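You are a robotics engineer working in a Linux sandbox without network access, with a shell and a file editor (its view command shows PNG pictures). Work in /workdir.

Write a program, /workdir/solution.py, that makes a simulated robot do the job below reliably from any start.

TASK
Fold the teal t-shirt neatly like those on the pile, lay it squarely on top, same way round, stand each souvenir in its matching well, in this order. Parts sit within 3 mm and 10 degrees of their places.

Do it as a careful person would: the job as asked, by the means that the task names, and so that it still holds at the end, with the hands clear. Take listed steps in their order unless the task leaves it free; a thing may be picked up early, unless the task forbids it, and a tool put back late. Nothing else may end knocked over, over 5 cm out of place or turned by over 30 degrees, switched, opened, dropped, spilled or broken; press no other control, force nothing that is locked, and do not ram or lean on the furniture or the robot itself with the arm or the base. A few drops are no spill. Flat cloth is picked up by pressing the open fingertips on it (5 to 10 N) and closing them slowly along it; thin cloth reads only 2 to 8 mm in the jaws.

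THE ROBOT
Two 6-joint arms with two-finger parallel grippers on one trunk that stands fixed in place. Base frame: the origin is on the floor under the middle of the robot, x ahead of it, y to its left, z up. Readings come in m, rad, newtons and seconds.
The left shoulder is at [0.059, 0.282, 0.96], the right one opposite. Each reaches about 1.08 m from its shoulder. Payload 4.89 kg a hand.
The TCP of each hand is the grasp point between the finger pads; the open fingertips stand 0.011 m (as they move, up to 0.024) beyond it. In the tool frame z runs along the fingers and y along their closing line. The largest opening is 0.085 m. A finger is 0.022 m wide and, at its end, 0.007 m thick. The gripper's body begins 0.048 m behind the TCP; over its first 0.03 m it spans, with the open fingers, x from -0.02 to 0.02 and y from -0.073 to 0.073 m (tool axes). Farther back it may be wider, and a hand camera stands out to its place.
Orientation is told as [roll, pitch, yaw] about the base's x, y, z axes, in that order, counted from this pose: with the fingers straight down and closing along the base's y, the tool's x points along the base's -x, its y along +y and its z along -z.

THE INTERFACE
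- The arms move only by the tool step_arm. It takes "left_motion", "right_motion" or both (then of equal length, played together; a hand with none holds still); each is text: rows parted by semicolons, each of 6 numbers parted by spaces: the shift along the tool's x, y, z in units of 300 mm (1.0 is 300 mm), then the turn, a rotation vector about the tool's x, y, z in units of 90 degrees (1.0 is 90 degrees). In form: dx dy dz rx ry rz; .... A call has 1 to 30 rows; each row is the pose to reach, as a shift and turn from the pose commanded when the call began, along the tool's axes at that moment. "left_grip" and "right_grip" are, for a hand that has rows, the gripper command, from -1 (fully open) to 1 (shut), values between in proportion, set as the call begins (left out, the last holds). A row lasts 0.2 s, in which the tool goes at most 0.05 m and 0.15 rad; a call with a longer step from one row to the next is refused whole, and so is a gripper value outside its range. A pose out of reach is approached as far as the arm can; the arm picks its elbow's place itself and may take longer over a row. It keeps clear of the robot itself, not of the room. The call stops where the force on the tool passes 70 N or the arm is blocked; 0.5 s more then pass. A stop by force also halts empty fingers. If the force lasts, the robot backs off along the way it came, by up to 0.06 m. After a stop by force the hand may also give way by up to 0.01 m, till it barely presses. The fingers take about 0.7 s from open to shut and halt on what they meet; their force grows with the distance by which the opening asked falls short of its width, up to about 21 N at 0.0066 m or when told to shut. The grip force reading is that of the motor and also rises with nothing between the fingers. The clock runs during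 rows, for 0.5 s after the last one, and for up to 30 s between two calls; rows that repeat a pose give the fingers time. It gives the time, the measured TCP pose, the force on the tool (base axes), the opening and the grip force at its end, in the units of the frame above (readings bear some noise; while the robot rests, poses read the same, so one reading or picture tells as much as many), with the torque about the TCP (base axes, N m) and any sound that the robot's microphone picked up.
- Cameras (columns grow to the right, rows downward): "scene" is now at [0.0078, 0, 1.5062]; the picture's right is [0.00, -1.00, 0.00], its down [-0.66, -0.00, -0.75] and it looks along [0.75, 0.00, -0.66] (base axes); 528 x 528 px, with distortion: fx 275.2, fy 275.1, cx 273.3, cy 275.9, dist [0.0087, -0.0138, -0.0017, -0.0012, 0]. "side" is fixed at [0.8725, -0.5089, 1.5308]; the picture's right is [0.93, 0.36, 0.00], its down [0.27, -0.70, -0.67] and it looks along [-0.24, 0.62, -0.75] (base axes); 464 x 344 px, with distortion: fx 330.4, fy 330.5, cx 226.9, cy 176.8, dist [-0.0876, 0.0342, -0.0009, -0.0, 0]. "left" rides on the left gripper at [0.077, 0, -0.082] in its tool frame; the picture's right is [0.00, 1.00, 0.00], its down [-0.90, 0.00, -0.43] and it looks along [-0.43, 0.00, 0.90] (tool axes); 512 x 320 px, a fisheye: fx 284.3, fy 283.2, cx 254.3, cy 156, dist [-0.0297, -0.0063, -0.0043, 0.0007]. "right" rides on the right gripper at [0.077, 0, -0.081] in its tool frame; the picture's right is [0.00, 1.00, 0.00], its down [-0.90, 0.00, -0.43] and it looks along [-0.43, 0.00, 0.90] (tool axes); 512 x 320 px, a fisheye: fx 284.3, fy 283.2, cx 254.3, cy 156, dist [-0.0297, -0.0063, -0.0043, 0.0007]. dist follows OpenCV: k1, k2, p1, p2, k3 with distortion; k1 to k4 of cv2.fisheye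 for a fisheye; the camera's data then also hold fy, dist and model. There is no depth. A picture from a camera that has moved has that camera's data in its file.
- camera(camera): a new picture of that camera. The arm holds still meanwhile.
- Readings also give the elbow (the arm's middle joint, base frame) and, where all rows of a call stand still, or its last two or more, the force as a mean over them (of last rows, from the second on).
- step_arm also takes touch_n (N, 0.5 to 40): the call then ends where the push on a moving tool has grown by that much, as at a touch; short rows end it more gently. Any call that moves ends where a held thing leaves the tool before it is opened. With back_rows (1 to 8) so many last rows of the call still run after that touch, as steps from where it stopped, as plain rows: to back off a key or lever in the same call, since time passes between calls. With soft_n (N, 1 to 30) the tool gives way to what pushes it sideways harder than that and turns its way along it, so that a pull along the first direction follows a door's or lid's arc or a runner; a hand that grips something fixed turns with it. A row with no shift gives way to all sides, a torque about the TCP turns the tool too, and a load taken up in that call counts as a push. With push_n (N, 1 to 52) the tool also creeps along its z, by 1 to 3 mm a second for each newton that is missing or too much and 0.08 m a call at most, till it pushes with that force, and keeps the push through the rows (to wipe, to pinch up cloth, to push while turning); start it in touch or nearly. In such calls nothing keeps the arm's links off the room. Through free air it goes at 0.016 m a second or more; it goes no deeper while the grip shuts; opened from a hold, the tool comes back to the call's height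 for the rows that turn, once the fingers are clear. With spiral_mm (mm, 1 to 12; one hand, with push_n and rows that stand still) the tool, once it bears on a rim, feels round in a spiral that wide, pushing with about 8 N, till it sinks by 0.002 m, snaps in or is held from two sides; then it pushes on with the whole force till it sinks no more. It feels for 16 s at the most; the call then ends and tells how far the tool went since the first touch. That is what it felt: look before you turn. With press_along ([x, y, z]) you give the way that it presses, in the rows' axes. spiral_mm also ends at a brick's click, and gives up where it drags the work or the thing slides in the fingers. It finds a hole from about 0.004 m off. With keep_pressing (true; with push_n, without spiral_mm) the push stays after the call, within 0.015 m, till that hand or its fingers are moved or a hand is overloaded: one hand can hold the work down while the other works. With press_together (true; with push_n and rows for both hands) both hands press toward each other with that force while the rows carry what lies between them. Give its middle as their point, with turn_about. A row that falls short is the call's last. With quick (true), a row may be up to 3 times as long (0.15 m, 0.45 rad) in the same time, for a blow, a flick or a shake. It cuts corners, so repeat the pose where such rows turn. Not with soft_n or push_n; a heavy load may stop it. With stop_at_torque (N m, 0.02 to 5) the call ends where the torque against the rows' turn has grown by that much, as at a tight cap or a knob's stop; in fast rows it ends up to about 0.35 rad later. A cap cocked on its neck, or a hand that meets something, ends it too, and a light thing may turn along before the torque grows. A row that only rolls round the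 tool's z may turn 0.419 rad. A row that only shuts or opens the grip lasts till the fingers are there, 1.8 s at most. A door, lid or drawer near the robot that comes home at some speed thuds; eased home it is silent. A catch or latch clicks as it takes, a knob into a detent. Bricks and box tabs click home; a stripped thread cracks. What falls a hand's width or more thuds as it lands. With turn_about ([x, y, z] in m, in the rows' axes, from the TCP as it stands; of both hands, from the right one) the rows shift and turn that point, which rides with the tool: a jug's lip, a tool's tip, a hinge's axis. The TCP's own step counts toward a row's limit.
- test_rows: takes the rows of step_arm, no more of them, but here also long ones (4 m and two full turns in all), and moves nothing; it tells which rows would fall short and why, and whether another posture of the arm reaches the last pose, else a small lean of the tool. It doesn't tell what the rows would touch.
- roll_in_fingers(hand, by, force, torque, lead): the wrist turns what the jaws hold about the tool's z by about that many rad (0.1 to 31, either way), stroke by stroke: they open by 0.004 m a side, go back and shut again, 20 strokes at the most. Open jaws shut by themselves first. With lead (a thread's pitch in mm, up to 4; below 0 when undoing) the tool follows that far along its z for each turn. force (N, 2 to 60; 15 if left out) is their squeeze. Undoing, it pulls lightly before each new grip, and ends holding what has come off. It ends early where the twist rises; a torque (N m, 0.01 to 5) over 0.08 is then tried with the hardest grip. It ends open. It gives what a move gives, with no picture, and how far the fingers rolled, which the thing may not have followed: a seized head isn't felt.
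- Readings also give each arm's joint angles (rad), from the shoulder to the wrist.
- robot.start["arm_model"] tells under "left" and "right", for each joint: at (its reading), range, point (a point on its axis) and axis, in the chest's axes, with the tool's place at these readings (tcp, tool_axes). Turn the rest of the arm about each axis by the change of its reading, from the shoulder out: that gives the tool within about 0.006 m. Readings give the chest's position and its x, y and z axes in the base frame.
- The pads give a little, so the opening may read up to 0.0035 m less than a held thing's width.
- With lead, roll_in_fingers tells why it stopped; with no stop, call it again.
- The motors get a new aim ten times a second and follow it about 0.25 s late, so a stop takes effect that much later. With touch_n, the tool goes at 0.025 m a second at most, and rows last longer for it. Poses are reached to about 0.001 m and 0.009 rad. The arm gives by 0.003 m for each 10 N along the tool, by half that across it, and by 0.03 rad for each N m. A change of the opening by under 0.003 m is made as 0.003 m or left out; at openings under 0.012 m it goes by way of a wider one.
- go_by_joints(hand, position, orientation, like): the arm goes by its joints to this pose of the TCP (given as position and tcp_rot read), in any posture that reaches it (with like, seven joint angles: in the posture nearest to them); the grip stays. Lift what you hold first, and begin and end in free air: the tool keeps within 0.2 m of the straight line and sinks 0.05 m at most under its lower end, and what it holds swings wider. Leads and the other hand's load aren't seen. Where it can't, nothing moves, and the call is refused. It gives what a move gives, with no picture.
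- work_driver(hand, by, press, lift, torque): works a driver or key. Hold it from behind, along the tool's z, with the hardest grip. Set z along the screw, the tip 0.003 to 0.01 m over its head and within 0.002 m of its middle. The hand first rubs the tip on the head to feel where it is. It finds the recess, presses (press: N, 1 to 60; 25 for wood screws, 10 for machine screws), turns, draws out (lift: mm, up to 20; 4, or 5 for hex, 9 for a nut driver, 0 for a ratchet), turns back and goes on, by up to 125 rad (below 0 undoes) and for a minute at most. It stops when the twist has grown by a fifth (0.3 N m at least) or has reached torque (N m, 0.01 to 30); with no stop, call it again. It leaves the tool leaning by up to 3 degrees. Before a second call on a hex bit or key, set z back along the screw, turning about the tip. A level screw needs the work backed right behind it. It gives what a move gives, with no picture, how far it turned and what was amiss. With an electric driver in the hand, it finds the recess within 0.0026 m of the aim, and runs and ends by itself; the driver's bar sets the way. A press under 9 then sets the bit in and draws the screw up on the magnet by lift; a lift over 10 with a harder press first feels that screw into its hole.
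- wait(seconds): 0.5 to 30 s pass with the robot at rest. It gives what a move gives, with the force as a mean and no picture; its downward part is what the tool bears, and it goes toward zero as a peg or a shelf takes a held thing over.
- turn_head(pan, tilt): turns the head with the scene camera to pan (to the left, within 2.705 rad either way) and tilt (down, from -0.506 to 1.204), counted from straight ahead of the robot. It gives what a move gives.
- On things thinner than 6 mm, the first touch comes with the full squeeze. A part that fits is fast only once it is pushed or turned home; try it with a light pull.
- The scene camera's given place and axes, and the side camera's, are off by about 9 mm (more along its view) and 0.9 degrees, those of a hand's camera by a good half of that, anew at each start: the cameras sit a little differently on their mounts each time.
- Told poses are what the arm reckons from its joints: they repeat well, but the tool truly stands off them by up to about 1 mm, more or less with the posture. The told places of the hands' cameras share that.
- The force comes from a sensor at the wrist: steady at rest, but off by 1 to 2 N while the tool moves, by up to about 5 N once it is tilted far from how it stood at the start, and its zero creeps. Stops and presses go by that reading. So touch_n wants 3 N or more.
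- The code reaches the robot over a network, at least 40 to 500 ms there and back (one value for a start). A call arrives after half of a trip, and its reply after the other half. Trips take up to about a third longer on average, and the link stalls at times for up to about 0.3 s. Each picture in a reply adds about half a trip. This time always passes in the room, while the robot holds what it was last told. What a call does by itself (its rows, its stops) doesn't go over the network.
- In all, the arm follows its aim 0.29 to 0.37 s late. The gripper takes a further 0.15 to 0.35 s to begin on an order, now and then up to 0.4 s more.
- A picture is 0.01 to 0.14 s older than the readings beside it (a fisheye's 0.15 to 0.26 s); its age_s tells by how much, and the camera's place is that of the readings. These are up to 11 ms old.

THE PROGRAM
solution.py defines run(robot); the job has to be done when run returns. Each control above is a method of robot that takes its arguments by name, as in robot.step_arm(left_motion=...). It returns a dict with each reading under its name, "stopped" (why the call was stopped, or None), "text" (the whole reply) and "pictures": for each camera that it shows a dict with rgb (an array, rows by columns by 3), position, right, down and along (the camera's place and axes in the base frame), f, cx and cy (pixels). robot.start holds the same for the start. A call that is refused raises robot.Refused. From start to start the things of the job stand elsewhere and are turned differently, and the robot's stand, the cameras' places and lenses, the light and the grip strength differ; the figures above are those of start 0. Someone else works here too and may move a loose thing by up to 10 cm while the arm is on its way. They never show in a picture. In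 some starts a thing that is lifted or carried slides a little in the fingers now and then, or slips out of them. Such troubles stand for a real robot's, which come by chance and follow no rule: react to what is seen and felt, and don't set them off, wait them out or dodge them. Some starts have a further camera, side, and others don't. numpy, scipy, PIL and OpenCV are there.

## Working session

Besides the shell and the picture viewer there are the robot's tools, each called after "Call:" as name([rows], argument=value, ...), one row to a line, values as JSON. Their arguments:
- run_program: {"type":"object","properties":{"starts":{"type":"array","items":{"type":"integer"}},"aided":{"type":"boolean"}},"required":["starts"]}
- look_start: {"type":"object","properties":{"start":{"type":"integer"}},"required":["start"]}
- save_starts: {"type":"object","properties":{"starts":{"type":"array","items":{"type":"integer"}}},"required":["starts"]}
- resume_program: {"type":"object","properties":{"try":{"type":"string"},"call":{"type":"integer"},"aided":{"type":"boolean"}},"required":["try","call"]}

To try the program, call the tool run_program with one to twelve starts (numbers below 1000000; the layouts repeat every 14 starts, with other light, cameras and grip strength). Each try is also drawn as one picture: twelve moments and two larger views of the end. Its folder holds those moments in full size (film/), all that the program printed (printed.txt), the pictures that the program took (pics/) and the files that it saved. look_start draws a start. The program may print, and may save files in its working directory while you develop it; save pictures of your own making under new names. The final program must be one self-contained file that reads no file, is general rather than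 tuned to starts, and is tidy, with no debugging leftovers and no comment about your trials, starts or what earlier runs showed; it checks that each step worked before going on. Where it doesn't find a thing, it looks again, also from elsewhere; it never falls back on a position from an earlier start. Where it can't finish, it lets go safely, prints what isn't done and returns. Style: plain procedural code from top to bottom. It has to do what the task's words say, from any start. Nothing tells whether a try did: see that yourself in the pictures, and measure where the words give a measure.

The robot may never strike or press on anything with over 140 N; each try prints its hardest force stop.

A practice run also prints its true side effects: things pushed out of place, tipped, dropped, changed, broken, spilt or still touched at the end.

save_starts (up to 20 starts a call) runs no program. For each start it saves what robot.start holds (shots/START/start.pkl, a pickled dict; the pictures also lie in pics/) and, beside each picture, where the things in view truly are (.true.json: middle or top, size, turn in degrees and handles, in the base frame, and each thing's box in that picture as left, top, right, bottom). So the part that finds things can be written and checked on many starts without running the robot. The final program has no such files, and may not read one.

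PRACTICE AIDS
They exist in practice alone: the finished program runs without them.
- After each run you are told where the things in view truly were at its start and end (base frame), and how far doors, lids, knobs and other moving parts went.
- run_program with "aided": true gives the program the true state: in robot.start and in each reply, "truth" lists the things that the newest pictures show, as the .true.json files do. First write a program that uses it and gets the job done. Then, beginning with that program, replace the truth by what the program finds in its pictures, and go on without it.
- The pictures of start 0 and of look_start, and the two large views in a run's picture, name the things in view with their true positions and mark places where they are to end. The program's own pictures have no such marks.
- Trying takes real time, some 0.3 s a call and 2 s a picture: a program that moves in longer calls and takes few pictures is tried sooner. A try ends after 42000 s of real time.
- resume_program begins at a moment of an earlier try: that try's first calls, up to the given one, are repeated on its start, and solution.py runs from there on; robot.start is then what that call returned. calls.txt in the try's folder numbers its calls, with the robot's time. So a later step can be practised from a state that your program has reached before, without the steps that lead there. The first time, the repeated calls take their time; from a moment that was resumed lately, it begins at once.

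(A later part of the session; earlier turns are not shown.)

```bash
cd /workdir && cat src/a_base.py src/b_vision.py
```

```text
"""Fold the teal t-shirt, lay it on the pile and stand the souvenirs in their wells.

The middle of the table is cleared first. The shirt is opened out by its corners, laid face down
and folded with both hands. The pile is slid within reach of both hands for the packet, then pile
and stand go back where they were and the souvenirs are set into their wells.
"""
from itertools import product

import cv2
import numpy as np
from scipy.ndimage import binary_fill_holes
from scipy.spatial.transform import Rotation

HANDS = ('left', 'right')
OTHER = {'left': 'right', 'right': 'left'}
SIDE = {'left': 1, 'right': -1}
AHEAD, LEFT, UP = np.eye(3)
FINGERS_DOWN = np.diag([-1.0, 1.0, -1.0])
WIDE = 0.085
TABLE = 0.74

state = {}


class Setback(Exception):
    """A step did not work out."""


# ---------------------------------------------------------------- geometry

def vec(*values):
    return np.array(values, float)


def unit(v):
    return np.asarray(v, float) / max(np.linalg.norm(v), 1e-12)


def dist(a, b):
    """Distance as seen from above."""
    return float(np.hypot(a[0] - b[0], a[1] - b[1]))


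def level(p, z):
    return vec(p[0], p[1], z)


def heading(angle):
    return vec(np.cos(angle), np.sin(angle), 0)


def bearing(v):
    return float(np.arctan2(v[1], v[0]))


def wrap(angle, period=2 * np.pi):
    return (angle + period / 2) % period - period / 2


def spin(rotvec):
    return Rotation.from_rotvec(np.asarray(rotvec, float)).as_matrix()


def angle_between(a, b):
    return Rotation.from_matrix(a.T @ b).magnitude()


def down(yaw=0.0, tilt=0.0, roll=0.0):
    """Tool axes with the fingers down, tilted toward the heading `yaw` and closing across it."""
    return Rotation.from_euler('xyz', [roll, -tilt, yaw]).as_matrix() @ FINGERS_DOWN


def blend(a, b, share):
    turn = Rotation.from_matrix(a[1].T @ b[1]).as_rotvec()
    return a[0] + (b[0] - a[0]) * share, a[1] @ spin(turn * share)


def tip_depth(opening):
    """How far the fingertips stand beyond the TCP."""
    return np.sqrt(0.0572 ** 2 - (opening / 2 - 0.0054) ** 2) - 0.0328


def tips_at(point, axes, opening=0.0):
    """The tool pose that puts the fingertips at a point."""
    return np.asarray(point, float) - axes[:, 2] * tip_depth(opening), axes


# ---------------------------------------------------------------- reach

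def arm_base(hand):
    return vec(0.06, 0.42 * SIDE[hand], 0.96)


def outward(hand, p):
    return bearing(np.asarray(p) - arm_base(hand))


def posture(hand, p, axes):
    """Stretch of the two long links, the three wrist angles and the height of the forearm's end, with the elbow up."""
    s, z = -SIDE[hand], axes[:, 2]
    wrist = np.asarray(p) - 0.242 * z - arm_base(hand)
    swing = bearing(wrist) - np.arcsin(np.clip(s * 0.134 / np.hypot(wrist[0], wrist[1]), -1, 1))
    u, v = heading(swing), heading(swing + np.pi / 2)
    link = unit(np.cross(z, v))
    x, y = (wrist - 0.1 * link) @ u, wrist[2] - 0.1 * link[2]
    stretch = np.hypot(x, y)
    elbow = np.arccos(np.clip((stretch ** 2 - 0.425 ** 2 - 0.392 ** 2) / (2 * 0.425 * 0.392), -1, 1))
    shoulder = np.arctan2(x, y) - np.arctan2(0.392 * np.sin(elbow), 0.425 + 0.392 * np.cos(elbow))
    pitch = shoulder + elbow + np.arctan2(link[2], link @ u)
    roll = s * np.arctan2(np.cross(link, -axes[:, 0]) @ z, link @ -axes[:, 0])
    return stretch, pitch, np.arccos(np.clip(s * z @ v, -1, 1)), roll, y + arm_base(hand)[2]


def reachable(hand, p, axes, limit=0.806):
    stretch, pitch, bend, roll, forearm = posture(hand, p, axes)
    joints_allow = -1.05 < pitch < 4.65 and 0.3 < bend < 2.84 and abs(roll) < 2.95
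    return 0.2 < stretch < limit and joints_allow and forearm > TABLE + 0.11


def raised(hand, pose, z):
    """The pose lifted toward the height z as far as the arm reaches."""
    for height in np.arange(z, pose[0][2], -0.01):
        if posture(hand, level(pose[0], height), pose[1])[0] < 0.809:
            return level(pose[0], height), pose[1]
    return pose


def least_tilt(hand, tip, yaw, rise=0.04):
    """The least tilt toward the heading `yaw` with which the fingertips reach a place, or None."""
    for tilt in np.arange(0, 0.8, 0.04):
        if reachable(hand, *tips_at(tip + UP * rise, down(yaw, tilt))):
            return tilt
    return None


# ---------------------------------------------------------------- motion

def call(control, **arguments):
    reply = getattr(state['robot'], control)(**arguments)
    if 'left_position' in reply:
        state['reading'] = reply
    return reply


def measured(hand):
    roll, pitch, yaw = state['reading'][hand + '_tcp_rot']
    return np.array(state['reading'][hand + '_position']), down(yaw, -pitch, roll)


def opening(hand):
    return state['reading'][hand + '_grip_width']


def force(hand):
    return np.array(state['reading'][hand + '_force'])


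def aim(hand):
    """The pose that the hand was last sent to."""
    return state['aim'][hand]


def play(paths, grips=None, **options):
    """One call of step_arm through the given poses. Tells whether it ran to its end."""
    for hand, path in paths.items():
        origin, axes = aim(hand)
        rows = [np.r_[axes.T @ (p - origin) / 0.3, Rotation.from_matrix(axes.T @ r).as_rotvec() / (np.pi / 2)]
                for p, r in path]
        options[hand + '_motion'] = ';'.join(' '.join('%.5f' % value for value in row) for row in rows)
        if grips and hand in grips:
            options[hand + '_grip'] = float(np.clip(1 - 2 * grips[hand] / WIDE, -1, 1))
    reply = call('step_arm', **options)
    done = not reply['stopped'] and 'out of reach' not in reply['text']
    for hand, path in paths.items():
        kept = done and 'push_n' not in options and np.linalg.norm(measured(hand)[0] - path[-1][0]) < 0.02
        state['aim'][hand] = path[-1] if kept else measured(hand)
    check_reply(reply, paths, done)  #D
    return done


def move(ways, speed=0.2, turn=0.7, grips=None, settle=0, **options):
    """Move hands together through poses (hand -> pose or list of poses), in m/s and rad/s."""
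    ways = {hand: way if isinstance(way, list) else [way] for hand, way in ways.items()}
    paths = {hand: [aim(hand)] for hand in ways}
    for goals in zip(*ways.values()):
        legs = [(paths[hand][-1], goal) for hand, goal in zip(ways, goals)]
        seconds = max(max(np.linalg.norm(b[0] - a[0]) / speed, angle_between(a[1], b[1]) / turn) for a, b in legs)
        rows = int(np.ceil(seconds / 0.2 - 1e-4))
        for hand, (a, b) in zip(ways, legs):
            paths[hand] += [blend(a, b, (k + 1) / rows) for k in range(rows)]
    paths = {hand: (path[1:] or path) + path[-1:] * settle for hand, path in paths.items()}
    if speed > 0.24 or turn > 0.74:
        options['quick'] = True
    for first in range(0, len(next(iter(paths.values()))), 30):
        if not play({hand: path[first:first + 30] for hand, path in paths.items()}, grips, **options):
            return False
        grips = None
    return True


def grip(grips, rows=3):
    return play({hand: [aim(hand)] * rows for hand in grips}, grips)


def travel(goals, height=0.86, grips=None, speed=0.35, settle=0):
    """Take hands to poses by going up, across and down, never rolling a wrist through its stop."""
    ways = {}
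    for hand, goal in goals.items():
        start, end = raised(hand, aim(hand), height), raised(hand, goal, height)
        middle = blend(start, end, 0.5)
        rolls = [posture(hand, *blend(start, end, s))[3] for s in np.linspace(0, 1, 12)]
        if np.abs(np.diff(rolls)).max() > 2.0:
            middle = middle[0], middle[1] @ spin(UP * np.pi)
        ways[hand] = [start, within_reach(hand, middle), end, goal]
    return move(ways, speed, 1.3, grips, settle)


def within_reach(hand, pose):
    """The pose drawn back toward the arm's base until the arm reaches it."""
    p, axes = pose
    while posture(hand, p, axes)[0] > 0.81 and dist(p, arm_base(hand)) > 0.5:
        p = p - heading(outward(hand, p)) * 0.01
    return p, axes


def rest_pose(hand):
    return vec(0.55, 0.42 * SIDE[hand], 1.03), down()


# ---------------------------------------------------------------- cameras

def photo(camera):
    """A new picture, with a hand camera's place corrected and the colours prepared."""
    picture = dict(call('camera', camera=camera)['pictures'][camera])
    keep(camera, picture)  #D
    return prepared(camera, picture, measured(camera) if camera in HANDS else None)


def prepared(camera, picture, tool):
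    picture['axes'] = np.c_[picture['right'], picture['down'], picture['along']]
    picture['tool'] = tool
    if camera in state['mount']:
        picture = remounted(picture, state['mount'][camera])
    logs = np.log(cv2.GaussianBlur(picture['rgb'].astype(np.float32), (0, 0), 0.8) + 6)
    red, blue, light = logs[..., 0] - logs[..., 1], logs[..., 2] - logs[..., 1], logs[..., 1]
    table = (blue < -0.3) & (blue > -0.85) & (red > -0.05) & (red < 0.3) & (light > 4.2)
    if table.sum() > 3000 or camera not in state['table_colour']:
        state['table_colour'][camera] = [np.median(channel[table]) for channel in (red, blue, light)]
    picture['red'], picture['blue'], picture['light'] = (
        channel - base for channel, base in zip((red, blue, light), state['table_colour'][camera]))
    return picture


def remounted(picture, error):
    """The picture's data with the camera shifted and turned on its hand."""
    tool = picture['tool'][1]
    return dict(picture, position=picture['position'] + tool @ error[:3], axes=spin(tool @ error[3:]) @ picture['axes'])


def project(picture, points):
    """Pixels of points."""
    x, y, z = np.moveaxis((np.asarray(points, float) - picture['position']) @ picture['axes'], -1, 0)
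    k = picture['dist']
    if picture['model'] == 'fisheye':
        r = np.maximum(np.hypot(x, y), 1e-9)
        t = np.minimum(np.arctan2(r, z), 1.5)
        scale = t * np.polyval([k[3], k[2], k[1], k[0], 1], t * t) / r
        u, v = x * scale, y * scale
    else:
        x, y = x / np.maximum(z, 1e-3), y / np.maximum(z, 1e-3)
        r2 = np.minimum(x * x + y * y, 3.0)
        scale = np.polyval([k[4], k[1], k[0], 1], r2)
        u = x * scale + 2 * k[2] * x * y + k[3] * (r2 + 2 * x * x)
        v = y * scale + k[2] * (r2 + 2 * y * y) + 2 * k[3] * x * y
    return np.stack([picture['f'] * u + picture['cx'], picture['fy'] * v + picture['cy']], -1)


def rays(picture, pixels):
    """Directions of view of pixels."""
    pixels = np.asarray(pixels, float).reshape(-1, 2)
    flat = (pixels - [picture['cx'], picture['cy']]) / [picture['f'], picture['fy']]
    k = np.asarray(picture['dist'], float)
    if picture['model'] == 'fisheye':
        t = r = np.maximum(np.linalg.norm(flat, axis=1), 1e-9)
        for _ in range(8):
            t = r / np.polyval([k[3], k[2], k[1], k[0], 1], t * t)
        local = np.c_[flat * (np.sin(t) / r)[:, None], np.cos(t)]
    else:
        local = np.c_[cv2.undistortPoints(flat[:, None], np.eye(3), k)[:, 0], np.ones(len(flat))]
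        local /= np.linalg.norm(local, axis=1)[:, None]
    return local @ picture['axes'].T


def on_level(picture, pixels, z):
    """Where the pixels' rays meet the level plane at the height z."""
    d = rays(picture, pixels)
    return picture['position'] + d * ((z - picture['position'][2]) / np.minimum(d[:, 2], -1e-3))[:, None]


def sample(image, pixels, outside=0.0):
    """Image values at an array of pixel places."""
    flat = pixels.reshape(-1, pixels.shape[-2], 2).astype(np.float32)
    values = cv2.remap(image.astype(np.float32), flat, None, cv2.INTER_LINEAR, borderValue=outside)
    return values.reshape(pixels.shape[:-1])


def blobs(mask, least):
    """The connected patches of a mask, largest first."""
    count, labels, stats, _ = cv2.connectedComponentsWithStats(mask.astype(np.uint8), connectivity=4)
    order = sorted(range(1, count), key=lambda i: -stats[i, 4])
    return [labels == i for i in order if stats[i, 4] >= least]


def morph(mask, operation, size):
    kernel = cv2.getStructuringElement(cv2.MORPH_ELLIPSE, (size, size))
    return cv2.morphologyEx(mask.astype(np.uint8), operation, kernel) > 0


def at_border(mask):
    return mask[[0, -1]].any() or mask[:, [0, -1]].any()


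def pixels_of(mask):
    return np.argwhere(mask)[:, ::-1].astype(float)


def solve(misses, start, guess, spread, tolerance, rounds=4):
    """Robust least squares: parameters near `guess` (by `spread`) that make the misses small."""
    values = np.array(start, float)
    for _ in range(rounds):
        miss = misses(values)
        slopes = np.stack([(misses(values + step) - miss) * 100 for step in np.diag(spread) / 100], axis=1)
        weighted = slopes.T / (1 + (miss / tolerance) ** 2)
        values -= spread * np.linalg.solve(weighted @ slopes + np.eye(len(values)),
                                           weighted @ miss + (values - guess) / spread)
    return values


def normals_of(points, onward):
    """Unit normals in the picture, to the left of the way from `points` to `onward`."""
    along = (onward - points) / np.linalg.norm(onward - points, axis=1)[:, None]
    return along[:, ::-1] * [1, -1]


def edge_fit(image, outline, start, guess, spread, reaches, least):
    """Move an outline onto the image's edges.

    outline(values) gives pixels on the edges and pixels a little onward, with the light side to the left.
    Returns the values and, for each point of the outline, whether it lies on an edge.
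    """
    values = start
    for reach in reaches:
        points, onward = outline(values)
        normals = normals_of(points, onward)
        steps = np.arange(-reach - 1, reach + 1.01, 0.25)
        profile = sample(image, points[:, None] + normals[:, None] * steps[:, None], np.nan)
        slope, steps = np.nan_to_num(profile[:, 8:] - profile[:, :-8]), steps[4:-4]
        weight = np.maximum(slope - 0.6 * slope.max(axis=1, keepdims=True), 0)
        weight *= np.abs(steps - steps[slope.argmax(axis=1), None]) < 2.5
        edges = points + normals * (weight @ steps / np.maximum(weight.sum(axis=1), 1e-9))[:, None]
        seen = slope.max(axis=1) > least

        def misses(trial):
            return ((outline(trial)[0] - edges) * normals).sum(axis=1) * seen

        values = solve(misses, values, guess, spread, 0.4 * reach)
    return values, seen & (np.abs(misses(values)) < 1.2)


def finger_edges(gap):
    """Points on the fingertips' outline as the hand camera sees it, and points a little onward, in tool axes."""
    tip, x0, x1, points, onward = tip_depth(gap) + 0.0012, 0.0081, -0.0119, [], []
    for s in (-1, 1):
        inner, outer = s * (gap / 2 + 0.0003), s * (gap / 2 + 0.008)
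        edges = [((x1, inner, tip - 0.028), (x1, inner, tip - 0.005), 8),
                 ((x1 + 0.003, inner, tip), (x0 - 0.003, inner, tip), 8),
                 ((x0, inner + s * 0.0015, tip), (x0, outer - s * 0.0015, tip), 12),
                 ((x0, outer, tip - 0.002), (x0, outer, tip - 0.008), 4)]
        for a, b, count in edges:
            points.append(np.linspace(a, b, count))
            onward.append(points[-1] + s * unit(np.subtract(b, a)) * 0.001)
    return np.vstack(points), np.vstack(onward)


def mount_error(picture, gap):
    """How the hand camera sits off its told place, from where it sees its own fingertips."""
    p, axes = picture['tool']
    points, onward = (p + local @ axes.T for local in finger_edges(gap))
    image = cv2.GaussianBlur(picture['rgb'][..., 0].astype(np.float32), (0, 0), 0.6)

    def outline(error):
        moved = remounted(picture, error)
        return project(moved, points), project(moved, onward)

    guess, spread = np.zeros(6), vec(0.004, 0.004, 0.004, 0.004, 0.004, 0.004)
    told, side = outline(guess)[0], 2 * normals_of(*outline(guess))
    shifts = np.mgrid[-40:41, -32:33].reshape(2, -1).T[:, None]
    contrast = np.minimum(sample(image, told + side + shifts) - sample(image, told - side + shifts), 70)
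    best = contrast.reshape(len(shifts), 2, -1).sum(axis=2).argmax(axis=0)
    found = told + np.repeat(shifts[best, 0], len(told) // 2, axis=0)
    start = solve(lambda error: (outline(error)[0] - found).ravel() / 4, guess, guess, spread, 50)
    return edge_fit(image, outline, start, guess, spread, (5, 3, 2), 15)
```

Call:
run_program(starts=[0,1,2,3,4,5,6,7,8,9,10,11], aided=true)

```text
start 0: the program ran to its end; ended at 326 s after 176 calls; force stops 0; side effects: none; picture: runs/020_start0/film.png
truly, at the start (base frame, m): teal t-shirt middle [0.744, -0.255, 0.766], its own corners (two of the hem, then the upper outer ends) [[0.692, -0.284, 0.746], [0.713, -0.235, 0.742], [0.758, -0.288, 0.741], [0.727, -0.11, 0.747]], the middle of its top edge [0.78, -0.213, 0.742], 20% lying open; souvenir stand middle [0.896, 0.136, 0.747], turned -163.0 degrees; white souvenir pawn middle [0.691, 0.142, 0.762], turned -91.0 degrees; yellow souvenir cube middle [0.836, 0.264, 0.752], turned 6.0 degrees; red souvenir house middle [0.809, 0.013, 0.758], turned -1.0 degrees; purple souvenir tower middle [0.677, 0.294, 0.767], turned 101.0 degrees; orange souvenir vase middle [0.708, -0.007, 0.763], turned 61.0 degrees
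truly, at the end (base frame, m): teal t-shirt middle [0.744, -0.255, 0.766], its own corners (two of the hem, then the upper outer ends) [[0.692, -0.284, 0.746], [0.713, -0.235, 0.742], [0.758, -0.288, 0.741], [0.727, -0.11, 0.747]], the middle of its top edge [0.78, -0.213, 0.742], 20% lying open; souvenir stand middle [0.894, 0.136, 0.747], turned -163.0 degrees; white souvenir pawn middle [0.929, 0.099, 0.77], turned -73.0 degrees; yellow souvenir cube middle [0.885, 0.086, 0.76], turned 17.0 degrees; red souvenir house middle [0.895, 0.136, 0.766], turned 17.0 degrees; purple souvenir tower middle [0.901, 0.186, 0.775], turned 107.0 degrees; orange souvenir vase middle [0.771, 0.125, 0.752], turned -143.0 degrees; folded teal t-shirt middle [0.893, -0.502, 0.771], turned -120.0 degrees
the vase is not in its well
seated ['house', 'cube', 'pawn', 'tower'] 325.4

start 1: the program ran to its end; ended at 190 s after 106 calls; force stops 0; side effects: none; picture: runs/020_start1/film.png
truly, at the start (base frame, m): teal t-shirt middle [0.861, -0.228, 0.766], its own corners (two of the hem, then the upper outer ends) [[0.818, -0.27, 0.746], [0.825, -0.217, 0.742], [0.882, -0.255, 0.741], [0.804, -0.094, 0.747]], the middle of its top edge [0.883, -0.177, 0.742], 20% lying open; souvenir stand middle [0.885, 0.235, 0.747], turned -54.0 degrees; white souvenir pawn middle [0.821, 0.095, 0.762], turned 174.0 degrees; yellow souvenir cube middle [0.729, 0.234, 0.752], turned 75.0 degrees; red souvenir house middle [1.028, -0.001, 0.758], turned 112.0 degrees; purple souvenir tower middle [0.764, -0.145, 0.767], turned 67.0 degrees; orange souvenir vase middle [0.749, -0.033, 0.763], turned 11.0 degrees
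truly, at the end (base frame, m): teal t-shirt middle [0.861, -0.228, 0.766], its own corners (two of the hem, then the upper outer ends) [[0.818, -0.27, 0.746], [0.825, -0.217, 0.742], [0.882, -0.255, 0.741], [0.804, -0.094, 0.747]], the middle of its top edge [0.883, -0.177, 0.742], 20% lying open; souvenir stand middle [0.885, 0.234, 0.747], turned -54.0 degrees; white souvenir pawn middle [0.909, 0.278, 0.77], turned 178.0 degrees; yellow souvenir cube middle [0.936, 0.242, 0.76], turned 37.0 degrees; red souvenir house middle [0.885, 0.234, 0.766], turned 126.0 degrees; purple souvenir tower middle [0.836, 0.226, 0.775], turned 36.0 degrees; orange souvenir vase middle [0.863, 0.189, 0.771], turned 11.0 degrees; folded teal t-shirt middle [0.832, -0.612, 0.771], turned -103.0 degrees
seated ['house', 'cube', 'vase', 'pawn', 'tower'] 189.4

start 2: the program ran to its end; ended at 215 s after 126 calls; force stops 0; side effects: none; picture: runs/020_start2/film.png
truly, at the start (base frame, m): teal t-shirt middle [0.873, -0.325, 0.766], its own corners (two of the hem, then the upper outer ends) [[0.825, -0.36, 0.746], [0.84, -0.308, 0.742], [0.891, -0.355, 0.741], [0.838, -0.183, 0.747]], the middle of its top edge [0.904, -0.278, 0.742], 20% lying open; souvenir stand middle [0.934, 0.164, 0.747], turned -143.0 degrees; white souvenir pawn middle [0.77, -0.024, 0.762], turned -117.0 degrees; yellow souvenir cube middle [0.857, -0.127, 0.752], turned 142.0 degrees; red souvenir house middle [0.676, 0.246, 0.758], turned -102.0 degrees; purple souvenir tower middle [0.791, 0.022, 0.767], turned -4.0 degrees; orange souvenir vase middle [0.773, 0.111, 0.763], turned -160.0 degrees
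truly, at the end (base frame, m): teal t-shirt middle [0.873, -0.325, 0.766], its own corners (two of the hem, then the upper outer ends) [[0.825, -0.36, 0.746], [0.84, -0.308, 0.742], [0.891, -0.355, 0.741], [0.838, -0.183, 0.747]], the middle of its top edge [0.904, -0.278, 0.742], 20% lying open; souvenir stand middle [0.934, 0.164, 0.747], turned -142.0 degrees; white souvenir pawn middle [0.979, 0.141, 0.77], turned -81.0 degrees; yellow souvenir cube middle [0.942, 0.114, 0.76], turned 126.0 degrees; red souvenir house middle [0.934, 0.164, 0.766], turned -142.0 degrees; purple souvenir tower middle [0.924, 0.213, 0.775], turned 37.0 degrees; orange souvenir vase middle [0.887, 0.185, 0.771], turned -147.0 degrees; folded teal t-shirt middle [0.849, -0.615, 0.771], turned -65.0 degrees
seated ['house', 'cube', 'vase', 'pawn', 'tower'] 214.7

start 3: the program ran to its end; ended at 200 s after 153 calls; force stops 0; side effects: none; picture: runs/020_start3/film.png
truly, at the start (base frame, m): teal t-shirt middle [0.753, -0.377, 0.766], its own corners (two of the hem, then the upper outer ends) [[0.693, -0.38, 0.746], [0.734, -0.345, 0.742], [0.75, -0.412, 0.741], [0.801, -0.239, 0.747]], the middle of its top edge [0.804, -0.355, 0.742], 20% lying open; souvenir stand middle [0.933, 0.16, 0.747], turned -130.0 degrees; white souvenir pawn middle [0.686, 0.164, 0.762], turned -30.0 degrees; yellow souvenir cube middle [0.819, -0.02, 0.752], turned 137.0 degrees; red souvenir house middle [0.707, 0.067, 0.758], turned -5.0 degrees; purple souvenir tower middle [0.745, 0.243, 0.767], turned 96.0 degrees; orange souvenir vase middle [0.723, -0.155, 0.763], turned -95.0 degrees
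truly, at the end (base frame, m): teal t-shirt middle [0.753, -0.377, 0.766], its own corners (two of the hem, then the upper outer ends) [[0.693, -0.38, 0.746], [0.734, -0.345, 0.742], [0.75, -0.412, 0.741], [0.801, -0.239, 0.747]], the middle of its top edge [0.804, -0.355, 0.742], 20% lying open; souvenir stand middle [0.933, 0.156, 0.747], turned -131.0 degrees; white souvenir pawn middle [0.981, 0.143, 0.77], turned 19.0 degrees; yellow souvenir cube middle [0.952, 0.108, 0.76], turned 140.0 degrees; red souvenir house middle [0.933, 0.157, 0.766], turned 50.0 degrees; purple souvenir tower middle [0.913, 0.202, 0.775], turned 51.0 degrees; orange souvenir vase middle [0.621, 0.16, 0.752], turned -67.0 degrees; folded teal t-shirt middle [0.781, -0.614, 0.771], turned -82.0 degrees; folded teal t-shirt middle [0.795, -0.614, 0.75], turned -84.0 degrees
the vase is not in its well
seated ['house', 'cube', 'pawn', 'tower'] 200.2

start 4: the program ran to its end; ended at 263 s after 198 calls; force stops 0; side effects: none; picture: runs/020_start4/film.png
truly, at the start (base frame, m): teal t-shirt middle [0.742, -0.218, 0.766], its own corners (two of the hem, then the upper outer ends) [[0.685, -0.236, 0.746], [0.716, -0.192, 0.742], [0.748, -0.253, 0.741], [0.755, -0.073, 0.747]], the middle of its top edge [0.786, -0.184, 0.742], 20% lying open; souvenir stand middle [0.774, 0.062, 0.747], turned 11.0 degrees; white souvenir pawn middle [0.856, 0.294, 0.762], turned 96.0 degrees; yellow souvenir cube middle [0.687, 0.196, 0.752], turned -104.0 degrees; red souvenir house middle [0.925, 0.181, 0.758], turned -4.0 degrees; purple souvenir tower middle [0.923, -0.034, 0.767], turned -161.0 degrees; orange souvenir vase middle [0.614, 0.033, 0.763], turned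 38.0 degrees
truly, at the end (base frame, m): teal t-shirt middle [0.741, -0.218, 0.766], its own corners (two of the hem, then the upper outer ends) [[0.684, -0.236, 0.746], [0.716, -0.192, 0.742], [0.748, -0.253, 0.741], [0.75, -0.069, 0.743]], the middle of its top edge [0.788, -0.183, 0.742], 21% lying open; souvenir stand middle [0.773, 0.06, 0.747], turned 12.0 degrees; white souvenir pawn middle [0.741, 0.1, 0.77], turned 102.0 degrees; yellow souvenir cube middle [0.788, 0.109, 0.76], turned -79.0 degrees; red souvenir house middle [0.773, 0.06, 0.766], turned 12.0 degrees; purple souvenir tower middle [0.76, 0.012, 0.775], turned 11.0 degrees; orange souvenir vase middle [0.72, 0.151, 0.752], turned 6.0 degrees; folded teal t-shirt middle [0.859, -0.572, 0.771], turned -82.0 degrees
the vase is not in its well
seated ['house', 'cube', 'pawn', 'tower'] 262.9

start 5: the program ran to its end; ended at 223 s after 158 calls; force stops 0; side effects: none; picture: runs/020_start5/film.png
truly, at the start (base frame, m): teal t-shirt middle [0.836, -0.254, 0.766], its own corners (two of the hem, then the upper outer ends) [[0.779, -0.273, 0.746], [0.809, -0.228, 0.742], [0.843, -0.288, 0.741], [0.846, -0.109, 0.747]], the middle of its top edge [0.879, -0.219, 0.742], 21% lying open; souvenir stand middle [0.927, 0.188, 0.747], turned -145.0 degrees; white souvenir pawn middle [0.689, 0.013, 0.762], turned -130.0 degrees; yellow souvenir cube middle [0.709, 0.223, 0.752], turned 115.0 degrees; red souvenir house middle [0.786, 0.151, 0.758], turned -64.0 degrees; purple souvenir tower middle [0.72, 0.13, 0.767], turned -17.0 degrees; orange souvenir vase middle [0.65, 0.092, 0.763], turned 89.0 degrees
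truly, at the end (base frame, m): teal t-shirt middle [0.836, -0.254, 0.766], its own corners (two of the hem, then the upper outer ends) [[0.779, -0.273, 0.746], [0.809, -0.228, 0.742], [0.843, -0.288, 0.741], [0.846, -0.109, 0.747]], the middle of its top edge [0.879, -0.219, 0.742], 21% lying open; souvenir stand middle [0.925, 0.189, 0.747], turned -144.0 degrees; white souvenir pawn middle [0.97, 0.167, 0.77], turned -90.0 degrees; yellow souvenir cube middle [0.933, 0.139, 0.76], turned 126.0 degrees; red souvenir house middle [0.925, 0.189, 0.766], turned -144.0 degrees; purple souvenir tower middle [0.916, 0.238, 0.775], turned -55.0 degrees; orange souvenir vase middle [0.795, 0.124, 0.752], turned 38.0 degrees
the vase is not in its well
seated ['house', 'cube', 'pawn', 'tower'] 223.1

start 6: the program ran to its end; ended at 167 s after 106 calls; force stops 0; side effects: none; picture: runs/020_start6/film.png
truly, at the start (base frame, m): teal t-shirt middle [0.754, -0.257, 0.766], its own corners (two of the hem, then the upper outer ends) [[0.713, -0.301, 0.746], [0.719, -0.247, 0.742], [0.777, -0.284, 0.741], [0.695, -0.124, 0.747]], the middle of its top edge [0.776, -0.206, 0.742], 20% lying open; souvenir stand middle [0.897, 0.117, 0.747], turned 65.0 degrees; white souvenir pawn middle [0.736, 0.244, 0.762], turned -51.0 degrees; yellow souvenir cube middle [0.808, 0.228, 0.752], turned 91.0 degrees; red souvenir house middle [0.641, 0.013, 0.758], turned -78.0 degrees; purple souvenir tower middle [0.657, 0.287, 0.767], turned -132.0 degrees; orange souvenir vase middle [0.642, 0.14, 0.763], turned 129.0 degrees
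truly, at the end (base frame, m): teal t-shirt middle [0.754, -0.257, 0.766], its own corners (two of the hem, then the upper outer ends) [[0.713, -0.301, 0.746], [0.719, -0.247, 0.742], [0.777, -0.284, 0.741], [0.695, -0.124, 0.747]], the middle of its top edge [0.776, -0.206, 0.742], 20% lying open; souvenir stand middle [0.896, 0.117, 0.747], turned 65.0 degrees; white souvenir pawn middle [0.846, 0.115, 0.77], turned -50.0 degrees; yellow souvenir cube middle [0.866, 0.157, 0.76], turned 65.0 degrees; red souvenir house middle [0.897, 0.116, 0.766], turned -115.0 degrees; purple souvenir tower middle [0.928, 0.077, 0.775], turned -115.0 degrees; orange souvenir vase middle [0.949, 0.12, 0.771], turned 162.0 degrees; folded teal t-shirt middle [0.84, -0.519, 0.771], turned -115.0 degrees; folded teal t-shirt middle [0.846, -0.525, 0.75], turned -118.0 degrees
seated ['house', 'cube', 'vase', 'pawn', 'tower'] 167.2

start 7: the program ran to its end; ended at 181 s after 155 calls; force stops 0; side effects: none; picture: runs/020_start7/film.png
truly, at the start (base frame, m): teal t-shirt middle [0.835, -0.301, 0.766], its own corners (two of the hem, then the upper outer ends) [[0.785, -0.334, 0.746], [0.802, -0.283, 0.742], [0.851, -0.332, 0.741], [0.805, -0.158, 0.747]], the middle of its top edge [0.867, -0.255, 0.742], 20% lying open; souvenir stand middle [0.894, 0.064, 0.747], turned 99.0 degrees; white souvenir pawn middle [0.864, -0.193, 0.762], turned -167.0 degrees; yellow souvenir cube middle [0.727, 0.041, 0.752], turned 64.0 degrees; red souvenir house middle [0.684, 0.149, 0.758], turned -83.0 degrees; purple souvenir tower middle [0.738, 0.204, 0.767], turned 44.0 degrees; orange souvenir vase middle [0.753, -0.107, 0.763], turned -84.0 degrees
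truly, at the end (base frame, m): teal t-shirt middle [0.835, -0.301, 0.766], its own corners (two of the hem, then the upper outer ends) [[0.785, -0.334, 0.746], [0.802, -0.283, 0.742], [0.851, -0.332, 0.741], [0.805, -0.158, 0.747]], the middle of its top edge [0.867, -0.255, 0.742], 20% lying open; souvenir stand middle [0.894, 0.065, 0.747], turned 99.0 degrees; white souvenir pawn middle [0.853, 0.037, 0.77], turned -104.0 degrees; yellow souvenir cube middle [0.845, 0.082, 0.76], turned 99.0 degrees; red souvenir house middle [0.894, 0.065, 0.766], turned -81.0 degrees; purple souvenir tower middle [0.942, 0.049, 0.775], turned 99.0 degrees; orange souvenir vase middle [0.759, 0.322, 0.752], turned 61.0 degrees
the vase is not in its well
seated ['house', 'cube', 'pawn', 'tower'] 181.1

start 8: the program ran to its end; ended at 233 s after 165 calls; force stops 0; side effects: none; picture: runs/020_start8/film.png
truly, at the start (base frame, m): teal t-shirt middle [0.85, -0.216, 0.766], its own corners (two of the hem, then the upper outer ends) [[0.805, -0.255, 0.746], [0.815, -0.202, 0.742], [0.87, -0.245, 0.741], [0.803, -0.078, 0.747]], the middle of its top edge [0.876, -0.167, 0.742], 20% lying open; souvenir stand middle [0.823, 0.086, 0.747], turned -4.0 degrees; white souvenir pawn middle [0.82, 0.266, 0.762], turned 59.0 degrees; yellow souvenir cube middle [0.883, 0.304, 0.752], turned 54.0 degrees; red souvenir house middle [0.711, 0.308, 0.758], turned -83.0 degrees; purple souvenir tower middle [0.64, 0.168, 0.767], turned 102.0 degrees; orange souvenir vase middle [0.636, 0.23, 0.763], turned 82.0 degrees; folded teal t-shirt middle [0.745, -0.529, 0.771], turned -77.0 degrees; folded teal t-shirt middle [0.758, -0.528, 0.75], turned -80.0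 degrees
truly, at the end (base frame, m): teal t-shirt middle [0.85, -0.216, 0.766], its own corners (two of the hem, then the upper outer ends) [[0.805, -0.255, 0.746], [0.815, -0.202, 0.742], [0.87, -0.245, 0.741], [0.803, -0.078, 0.747]], the middle of its top edge [0.876, -0.167, 0.742], 20% lying open; souvenir stand middle [0.822, 0.086, 0.747], turned -4.0 degrees; white souvenir pawn middle [0.804, 0.132, 0.77], turned 54.0 degrees; yellow souvenir cube middle [0.849, 0.129, 0.763], turned 84.0 degrees; red souvenir house middle [0.822, 0.086, 0.766], turned -3.0 degrees; purple souvenir tower middle [0.797, 0.043, 0.775], turned 86.0 degrees; orange souvenir vase middle [0.72, 0.125, 0.752], turned 37.0 degrees; folded teal t-shirt middle [0.745, -0.529, 0.771], turned -77.0 degrees; folded teal t-shirt middle [0.758, -0.528, 0.75], turned -80.0 degrees
the vase is not in its well
seated ['house', 'cube', 'pawn', 'tower'] 232.5

start 9: the program ran to its end; ended at 212 s after 150 calls; force stops 0; side effects: none; picture: runs/020_start9/film.png
truly, at the start (base frame, m): teal t-shirt middle [0.826, -0.127, 0.766], its own corners (two of the hem, then the upper outer ends) [[0.766, -0.125, 0.746], [0.81, -0.094, 0.742], [0.821, -0.162, 0.741], [0.886, 0.006, 0.747]], the middle of its top edge [0.879, -0.109, 0.742], 20% lying open; souvenir stand middle [0.845, 0.183, 0.747], turned -108.0 degrees; white souvenir pawn middle [0.733, 0.337, 0.762], turned -16.0 degrees; yellow souvenir cube middle [0.638, 0.005, 0.752], turned -35.0 degrees; red souvenir house middle [0.721, 0.276, 0.758], turned -120.0 degrees; purple souvenir tower middle [0.63, 0.242, 0.767], turned 35.0 degrees; orange souvenir vase middle [0.826, 0.339, 0.763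], turned -170.0 degrees; folded teal t-shirt middle [0.854, -0.488, 0.771], turned -58.0 degrees
truly, at the end (base frame, m): teal t-shirt middle [0.826, -0.127, 0.766], its own corners (two of the hem, then the upper outer ends) [[0.766, -0.125, 0.746], [0.81, -0.094, 0.742], [0.821, -0.162, 0.741], [0.886, 0.006, 0.747]], the middle of its top edge [0.879, -0.109, 0.742], 20% lying open; souvenir stand middle [0.845, 0.183, 0.747], turned -108.0 degrees; white souvenir pawn middle [0.894, 0.191, 0.77], turned -30.0 degrees; yellow souvenir cube middle [0.881, 0.146, 0.76], turned -18.0 degrees; red souvenir house middle [0.845, 0.183, 0.766], turned -108.0 degrees; purple souvenir tower middle [0.809, 0.218, 0.775], turned 72.0 degrees; orange souvenir vase middle [0.795, 0.174, 0.771], turned 34.0 degrees; folded teal t-shirt middle [0.854, -0.488, 0.771], turned -58.0 degrees; folded teal t-shirt middle [0.866, -0.489, 0.75], turned -60.0 degrees
seated ['house', 'cube', 'vase', 'pawn', 'tower'] 211.4

start 10: the program ran to its end; ended at 186 s after 155 calls; force stops 0; side effects: none; picture: runs/020_start10/film.png
truly, at the start (base frame, m): teal t-shirt middle [0.825, -0.372, 0.766], its own corners (two of the hem, then the upper outer ends) [[0.767, -0.389, 0.746], [0.799, -0.345, 0.742], [0.83, -0.407, 0.741], [0.841, -0.227, 0.747]], the middle of its top edge [0.869, -0.339, 0.742], 20% lying open; souvenir stand middle [0.869, 0.124, 0.747], turned 100.0 degrees; white souvenir pawn middle [0.857, -0.002, 0.762], turned -74.0 degrees; yellow souvenir cube middle [0.611, -0.056, 0.752], turned 96.0 degrees; red souvenir house middle [0.747, 0.219, 0.758], turned 76.0 degrees; purple souvenir tower middle [0.666, 0.046,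 0.767], turned 58.0 degrees; orange souvenir vase middle [0.637, 0.136, 0.763], turned 144.0 degrees
truly, at the end (base frame, m): teal t-shirt middle [0.825, -0.372, 0.766], its own corners (two of the hem, then the upper outer ends) [[0.767, -0.389, 0.746], [0.799, -0.345, 0.742], [0.83, -0.407, 0.741], [0.841, -0.227, 0.747]], the middle of its top edge [0.869, -0.339, 0.742], 20% lying open; souvenir stand middle [0.868, 0.125, 0.747], turned 100.0 degrees; white souvenir pawn middle [0.828, 0.095, 0.77], turned -67.0 degrees; yellow souvenir cube middle [0.821, 0.14, 0.76], turned 99.0 degrees; red souvenir house middle [0.869, 0.125, 0.766], turned 99.0 degrees; purple souvenir tower middle [0.916, 0.111, 0.775], turned 99.0 degrees; orange souvenir vase middle [0.822, 0.223, 0.752], turned -69.0 degrees
the vase is not in its well
seated ['house', 'cube', 'pawn', 'tower'] 185.8

start 11: the program ran to its end; ended at 536 s after 277 calls; force stops 0; side effects: none; picture: runs/020_start11/film.png
truly, at the start (base frame, m): teal t-shirt middle [0.748, -0.418, 0.766], its own corners (two of the hem, then the upper outer ends) [[0.689, -0.425, 0.746], [0.727, -0.387, 0.742], [0.749, -0.453, 0.741], [0.787, -0.277, 0.747]], the middle of its top edge [0.798, -0.392, 0.742], 21% lying open; souvenir stand middle [0.858, -0.077, 0.747], turned 115.0 degrees; white souvenir pawn middle [0.664, 0.009, 0.762], turned -45.0 degrees; yellow souvenir cube middle [1.024, 0.005, 0.752], turned -155.0 degrees; red souvenir house middle [0.732, -0.113, 0.758], turned -95.0 degrees; purple souvenir tower middle [0.612, -0.113, 0.767], turned -46.0 degrees; orange souvenir vase middle [0.806, 0.099, 0.763], turned 23.0 degrees; folded teal t-shirt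 middle [0.812, -0.707, 0.771], turned -77.0 degrees
truly, at the end (base frame, m): teal t-shirt middle [0.748, -0.418, 0.766], its own corners (two of the hem, then the upper outer ends) [[0.689, -0.425, 0.746], [0.727, -0.387, 0.742], [0.749, -0.453, 0.741], [0.787, -0.277, 0.747]], the middle of its top edge [0.798, -0.392, 0.742], 21% lying open; souvenir stand middle [0.827, -0.097, 0.747], turned 106.0 degrees; white souvenir pawn middle [0.789, -0.131, 0.77], turned -52.0 degrees; yellow souvenir cube middle [1.022, 0.019, 0.752], turned -152.0 degrees; red souvenir house middle [0.827, -0.097, 0.766], turned -74.0 degrees; purple souvenir tower middle [0.877, -0.106, 0.775], turned -74.0 degrees; orange souvenir vase middle [0.863, -0.062, 0.771], turned 58.0 degrees
the cube is not in its well
seated ['house', 'vase', 'pawn', 'tower'] 536.0
```

```bash
cd /workdir && cat src/c_things.py
```

```text
# ---------------------------------------------------------------- the stand and the souvenirs

def block(x, y, *heights):
    return [(a * x / 2, b * y / 2, z) for z in heights for a in (-1, 1) for b in (-1, 1)]


def turned(*rings):
    return [(r * np.cos(a), r * np.sin(a), z) for r, z in rings for a in np.arange(16) * np.pi / 8]


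STAND_SIZE, STAND_TOP, WELL_DEPTH = (0.096, 0.144), TABLE + 0.014, 0.006
UPRIGHT = np.eye(3)

# shape: corners of the hull, from the middle of the foot. widths: across x and y, or one for a round part.
# grip: height of the fingertips. well, hole: middle and size in the stand. falls: how it lies when toppled.
SOUVENIRS = {
    'house': dict(shape=block(0.036, 0.024, 0, 0.0225) + block(0.036, 0, 0.036), widths=(0.036, 0.024), grip=0.012,
                  well=(0, 0), hole=(0.0372, 0.0255), falls=[(1.571, 0, 0), (0, 1.571, 0)]),
    'cube': dict(shape=block(0.023, 0.023, 0, 0.025) + block(0.025, 0.025, 0.001, 0.024), widths=(0.025, 0.025),
                 grip=0.012, well=(0.0237, 0.0446), hole=(0.0265, 0.0265), falls=[]),
    'vase': dict(shape=turned((0.0097, 0), (0.013, 0.024), (0.0092, 0.046)), widths=(0.026,), grip=0.012,
                 well=(0.0237, -0.0446), hole=(0.0213,), falls=[(1.571, 0, 0), (3.1416, 0, 0)]),
    'pawn': dict(shape=turned((0.0135, 0), (0.0135, 0.005), (0.0105, 0.037), (0.006, 0.0405), (0, 0.044)),
                 widths=(0.020,), grip=0.024, well=(-0.0217, 0.0446), hole=(0.0295,), falls=[(1.68, 0, 0)]),
    'tower': dict(shape=block(0.016, 0.016, 0, 0.040) + block(0, 0, 0.054), widths=(0.016, 0.016), grip=0.022,
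                  well=(-0.0217, -0.0446), hole=(0.0175, 0.0175), falls=[(1.571, 0, 0)]),
}


def placed(points, where, z):
    """Points of a thing's own frame with the thing at (x, y, yaw) and the height z."""
    return np.asarray(points, float) @ spin(UP * where[2]).T + level(where, z)


def well_rims(names):
    """Points round the rims of these souvenirs' wells, and points a little onward, in the stand's frame."""
    points, onward = [], []
    for part in (SOUVENIRS[name] for name in names):
        for k in range(16):
            angle = k * np.pi / 8 if len(part['hole']) == 1 else k // 4 * np.pi / 2
            out, along = heading(angle), heading(angle - np.pi / 2)
            if len(part['hole']) == 1:
                point = out * part['hole'][0] / 2
            else:
                point = (out + along * (k % 4 - 1.5) * 0.45) * vec(*part['hole'], 0) / 2
            points.append(point + vec(*part['well'], 0))
            onward.append(points[-1] + along * 0.001)
    return np.array(points), np.array(onward)


def top_view(picture, image, box, step, z):
    """An image as it lies on the level plane z, and the places of the cells. box is (x0, x1, y0, y1)."""
    xs, ys = np.arange(box[0], box[1], step), np.arange(box[2], box[3], step)
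    places = np.stack(np.broadcast_arrays(xs[:, None], ys[None], z), -1)
    return sample(image, project(picture, places)), places


def fit_stand(picture, guess):
    """The stand's (x, y, yaw) near a guess, by the rims of its empty wells, and the names of the wells that fit."""
    def rims(names):
        points = well_rims(names)
        return lambda where: [project(picture, placed(p, where, STAND_TOP)) for p in points]

    names = [name for name in SOUVENIRS if name not in state['seated']]
    outline, points = rims(names), well_rims(names)[0]
    side = 1.5 * normals_of(*outline(guess))
    turns = (-0.08, -0.04, 0, 0.04, 0.08) if len(names) > 2 else (0,)
    trials = guess + np.array(list(product(np.arange(-7, 8) * 0.0016, np.arange(-7, 8) * 0.0016, turns)))
    pixels = project(picture, np.array([placed(points, where, STAND_TOP) for where in trials]))
    contrast = np.clip(sample(picture['light'], pixels + side) - sample(picture['light'], pixels - side), -0.15, 0.15)
    where = trials[contrast.sum(axis=1).argmax()]
    for least in (0.6, 0.75):
        if names:
            where, on_edge = edge_fit(picture['light'], rims(names), where, vec(*where[:2], where[2] if names[1:] else guess[2]),
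                                      vec(0.005, 0.005, 0.01), (3, 2, 1.5), 0.04)
            names = [name for name, share in zip(names, on_edge.reshape(-1, 16).mean(axis=1)) if share >= least]
    return where, names


def find_stand(picture):
    """The stand's (x, y, yaw), or None."""
    wood = (picture['red'] > 0.06) & (picture['red'] < 0.27) & (np.abs(picture['blue'] - 0.05) < 0.2)
    view, places = top_view(picture, wood & (picture['light'] > -0.8), (0.55, 1.25, -0.4, 0.7), 0.002, STAND_TOP)
    fits = []
    for patch in blobs(morph(morph(view > 0.5, cv2.MORPH_OPEN, 3), cv2.MORPH_CLOSE, 9), 1200)[:3]:
        middle, size, angle = cv2.minAreaRect(places[patch][:, :2].astype(np.float32))
        if 0.12 < max(size) < 0.19:
            yaw = np.radians(angle) + (np.pi / 2 if size[0] > size[1] else 0)
            fits += [fit_stand(picture, vec(*middle, yaw + flip)) for flip in (0, np.pi)]
    where, wells = max(fits, key=lambda fit: len(fit[1]), default=(None, []))
    return where if len(wells) >= max(4 - len(state['seated']), 1) else None


def own_fingers(picture):
    """Where a hand camera sees its own fingers, with a margin."""
    dark = morph((picture['light'] < -0.85) & (np.abs(picture['red']) < 0.3), cv2.MORPH_OPEN, 3)
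    fingers = sum((patch for patch in blobs(dark, 500) if patch[-1].any()), np.zeros(dark.shape)) > 0
    return morph(fingers, cv2.MORPH_DILATE, 7)


def teal(picture):
    """Where the picture shows the shirts' colour."""
    r, g, b = cv2.split(cv2.GaussianBlur(picture['rgb'].astype(np.float32), (0, 0), 0.7))
    return (r < 0.72 * g - 1) & (r < 0.66 * b + 3) & (b > 0.72 * g) & (picture['blue'] < 0.62 - 0.1 * picture['red']) & (g > 14)


def masks_of(picture, name):
    """Where the picture shows a souvenir's colour; for the white pawn at several levels, to part it from glare."""
    red, blue, light = picture['red'], picture['blue'], picture['light']
    purple = (blue > 0.3) & (red > 0.03) & (red < 0.12 + 0.4 * blue)
    yellow = (blue < -0.2) & (red > 0.0) & (red < 0.2 - 0.15 * blue)
    if name == 'cube':
        return [yellow]
    if name == 'tower':
        return [purple & ~own_fingers(picture)]
    if name == 'pawn':
        grey = (red < 0.03) & (red > -0.22) & (light > -0.6) & ~morph(own_fingers(picture), cv2.MORPH_DILATE, 7)
        return [grey & (blue > least) for least in (0.15, 0.2, 0.24, 0.28, 0.32)]
    house = morph((red + 0.3 * blue > 0.8) & ~purple, cv2.MORPH_OPEN, 5)
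    vase = morph((red > 0.42) & (blue < -0.3) & (red < 0.8) & ~yellow, cv2.MORPH_OPEN, 5)
    far = [cv2.distanceTransform((~core).astype(np.uint8), cv2.DIST_L2, 3) for core in (house, vase)]
    mine, other = far if name == 'house' else far[::-1]
    return [(red > 0.27) & ~purple & ~yellow & (mine < other) & (mine < 45)]


def fit_silhouette(picture, patch, shape, z, yaws):
    """(misfit in m, (x, y, yaw)) of a convex shape on the level z whose silhouette is the patch."""
    ways = np.array([heading(a)[:2] for a in np.arange(24) * np.pi / 12]).T
    pixels = pixels_of(patch)
    reach = (pixels @ ways).max(axis=0)
    middle = on_level(picture, pixels.mean(axis=0), z + np.mean(shape, axis=0)[2])[0]

    def misses(values):
        return (project(picture, placed(shape, values, z + 0.0014)) @ ways).max(axis=0) + values[3] - reach

    fits = []
    for yaw in yaws:
        guess = vec(middle[0], middle[1], yaw, -0.6)
        values = solve(misses, guess, guess, vec(0.02, 0.02, 1.0, 0.25), max(1.5, np.sqrt(len(pixels)) / 30), 5)
        misfit = np.sqrt(np.mean(misses(values) ** 2) + 0.25 * (values[3] - guess[3]) ** 2)
        fits.append((misfit * np.linalg.norm(middle - picture['position']) / picture['f'], tuple(values[:3])))
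    return min(fits)


def resting(name, rest):
    """A souvenir's hull as it rests in the attitude `rest`, and how far that lifts the middle of its foot."""
    shape = np.array(SOUVENIRS[name]['shape']) @ rest.T
    return shape - UP * shape[:, 2].min(), -shape[:, 2].min()


def patches_of(picture, name):
    """The patches in a picture that have a souvenir's colour and about its size."""
    cloth = teal(picture)
    for patch in (p for mask in masks_of(picture, name) for p in blobs(morph(mask, cv2.MORPH_OPEN, 3), 50)[:20]):
        spot = on_level(picture, pixels_of(patch).mean(axis=0), TABLE + 0.02)[0]
        area = patch.sum() * (np.linalg.norm(spot - picture['position']) / picture['f']) ** 2
        if 0.5 < spot[0] < 1.25 and 0.00018 < area < 0.003 and not at_border(patch):
            rim = morph(patch, cv2.MORPH_DILATE, 15) & ~morph(patch, cv2.MORPH_DILATE, 7)
            paler = np.median(picture['blue'][patch]) - np.median(picture['blue'][rim])
            if cloth[rim].mean() < 0.8 and (name != 'pawn' or paler > 0.13):
                yield patch


def floor_under(picture, patch):
    """The height of what a thing in the picture stands on: the stand or the table."""
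    if 'stand' not in state:
        return TABLE
    spot = on_level(picture, pixels_of(patch).mean(axis=0), STAND_TOP + 0.015)[0]
    inside = np.abs((spot - level(state['stand'], 0)) @ spin(UP * state['stand'][2]))[:2] < np.array(STAND_SIZE) / 2
    return STAND_TOP if inside.all() else TABLE


def frame_of(name, spot):
    """Origin and axes of a souvenir at a spot."""
    return level(spot['where'], spot['floor'] + resting(name, spot['rest'])[1]), spin(UP * spot['where'][2]) @ spot['rest']


def vase_doubt(picture, patch, spot):
    """How much speaks against the vase being this way round: its mouth is hollow and its neck slimmer than its foot."""
    origin, axes = frame_of('vase', spot)
    axis, view = axes[:, 2], unit(picture['position'] - origin - axes[:, 2] * 0.023)
    if abs(axis[2]) > 0.9:
        rings = origin + np.array(turned(*[(r, 0.046 * (axis[2] > 0)) for r in (0.003, 0.007, 0.008)])) @ axes.T
        middle, *lip = sample(np.log(picture['rgb'][..., 0] + 6.0), project(picture, rings)).reshape(3, -1).mean(axis=1)
        return 0.0007 * (spot['misfit'] < 0.001 and (max(lip) - middle > 0.1) != (axis[2] > 0))
    across = np.linspace(-0.014, 0.014, 57)[:, None] * unit(np.cross(view, axis))
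    foot, neck = (sample(patch, project(picture, origin + axis * z + across)).sum() * 0.0005 for z in (0.006, 0.04))
    log('ends', foot, neck, axis @ view)  #D
    if abs(axis @ view) < 0.45 and abs(neck - foot) > 0.001:
        return 0.0007 * (neck > foot)
    return 0.0007 * ('vase' in state and axis @ frame_of('vase', state['vase'])[1][:, 2] < -0.3)


def find_souvenir(picture, name):
    """A souvenir, upright or toppled: dict of where (x, y, yaw), rest, floor and misfit; or None."""
    part, fits = SOUVENIRS[name], []
    period = np.pi if name == 'house' else np.pi / 2 if len(part['widths']) == 2 else 0.1
    was_upright = name not in state or state[name]['rest'] is UPRIGHT
    for patch in patches_of(picture, name):
        floor = floor_under(picture, patch)
        for rest in [UPRIGHT] + [spin(fall) for fall in part['falls']]:
            for yaw in np.arange(0, period, np.pi / 6) if abs(rest[2, 2]) > 0.9 else np.arange(8) * np.pi / 4:
                misfit, where = fit_silhouette(picture, patch, resting(name, rest)[0], floor, [yaw])
                fit = dict(where=vec(*where), rest=rest, floor=floor, misfit=misfit + 0.0003 * ((rest is UPRIGHT) != was_upright))
                fit['misfit'] += vase_doubt(picture, patch, fit) if name == 'vase' else 0
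                fits.append(fit)
            if was_upright and min(fit['misfit'] for fit in fits) < 0.0005:
                break
    best, may_lean = min(fits, key=lambda fit: fit['misfit'], default=None), name in state and state[name]['floor'] > TABLE
    return best if best and best['misfit'] < (0.004 if may_lean else 0.0022) else None


def well_of(name):
    """(x, y, yaw) of a souvenir's well."""
    stand = state['stand']
    return vec(*placed(vec(*SOUVENIRS[name]['well'], 0), stand, 0)[:2], stand[2])


def looks_seated(picture, name):
    """Whether the picture shows the souvenir standing upright in its well."""
    well, shape = well_of(name), np.maximum(SOUVENIRS[name]['shape'], (-1, -1, WELL_DEPTH))
    fits = [fit_silhouette(picture, patch, shape, STAND_TOP - WELL_DEPTH, [well[2]]) for patch in patches_of(picture, name)]
    log('seated?', name, [(round(1000 * m, 2), round(1000 * dist(w, well), 1)) for m, w in fits])  #D
    return any(misfit < 0.0015 and dist(where, well) < 0.005 for misfit, where in fits)


def table_edges(picture):
    """The table's near edge (x) and its left end (y)."""
    bare = (np.abs(picture['red']) < 0.09) & (np.abs(picture['blue']) < 0.2) & (picture['light'] > -0.8)
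    view, places = top_view(picture, bare, (0.4, 1.0, -0.3, 0.8), 0.003, TABLE)
    top = blobs(morph(view > 0.5, cv2.MORPH_OPEN, 5), 100)[0]
    near = [places[top[:, j], j, 0].min() for j in range(top.shape[1]) if top[:, j].any() and abs(places[0, j, 1]) < 0.3]
    left = [places[i, top[i], 1].max() for i in range(top.shape[0]) if top[i].any() and 0.62 < places[i, 0, 0] < 0.9]
    return np.median(near), np.percentile(left, 60)
```

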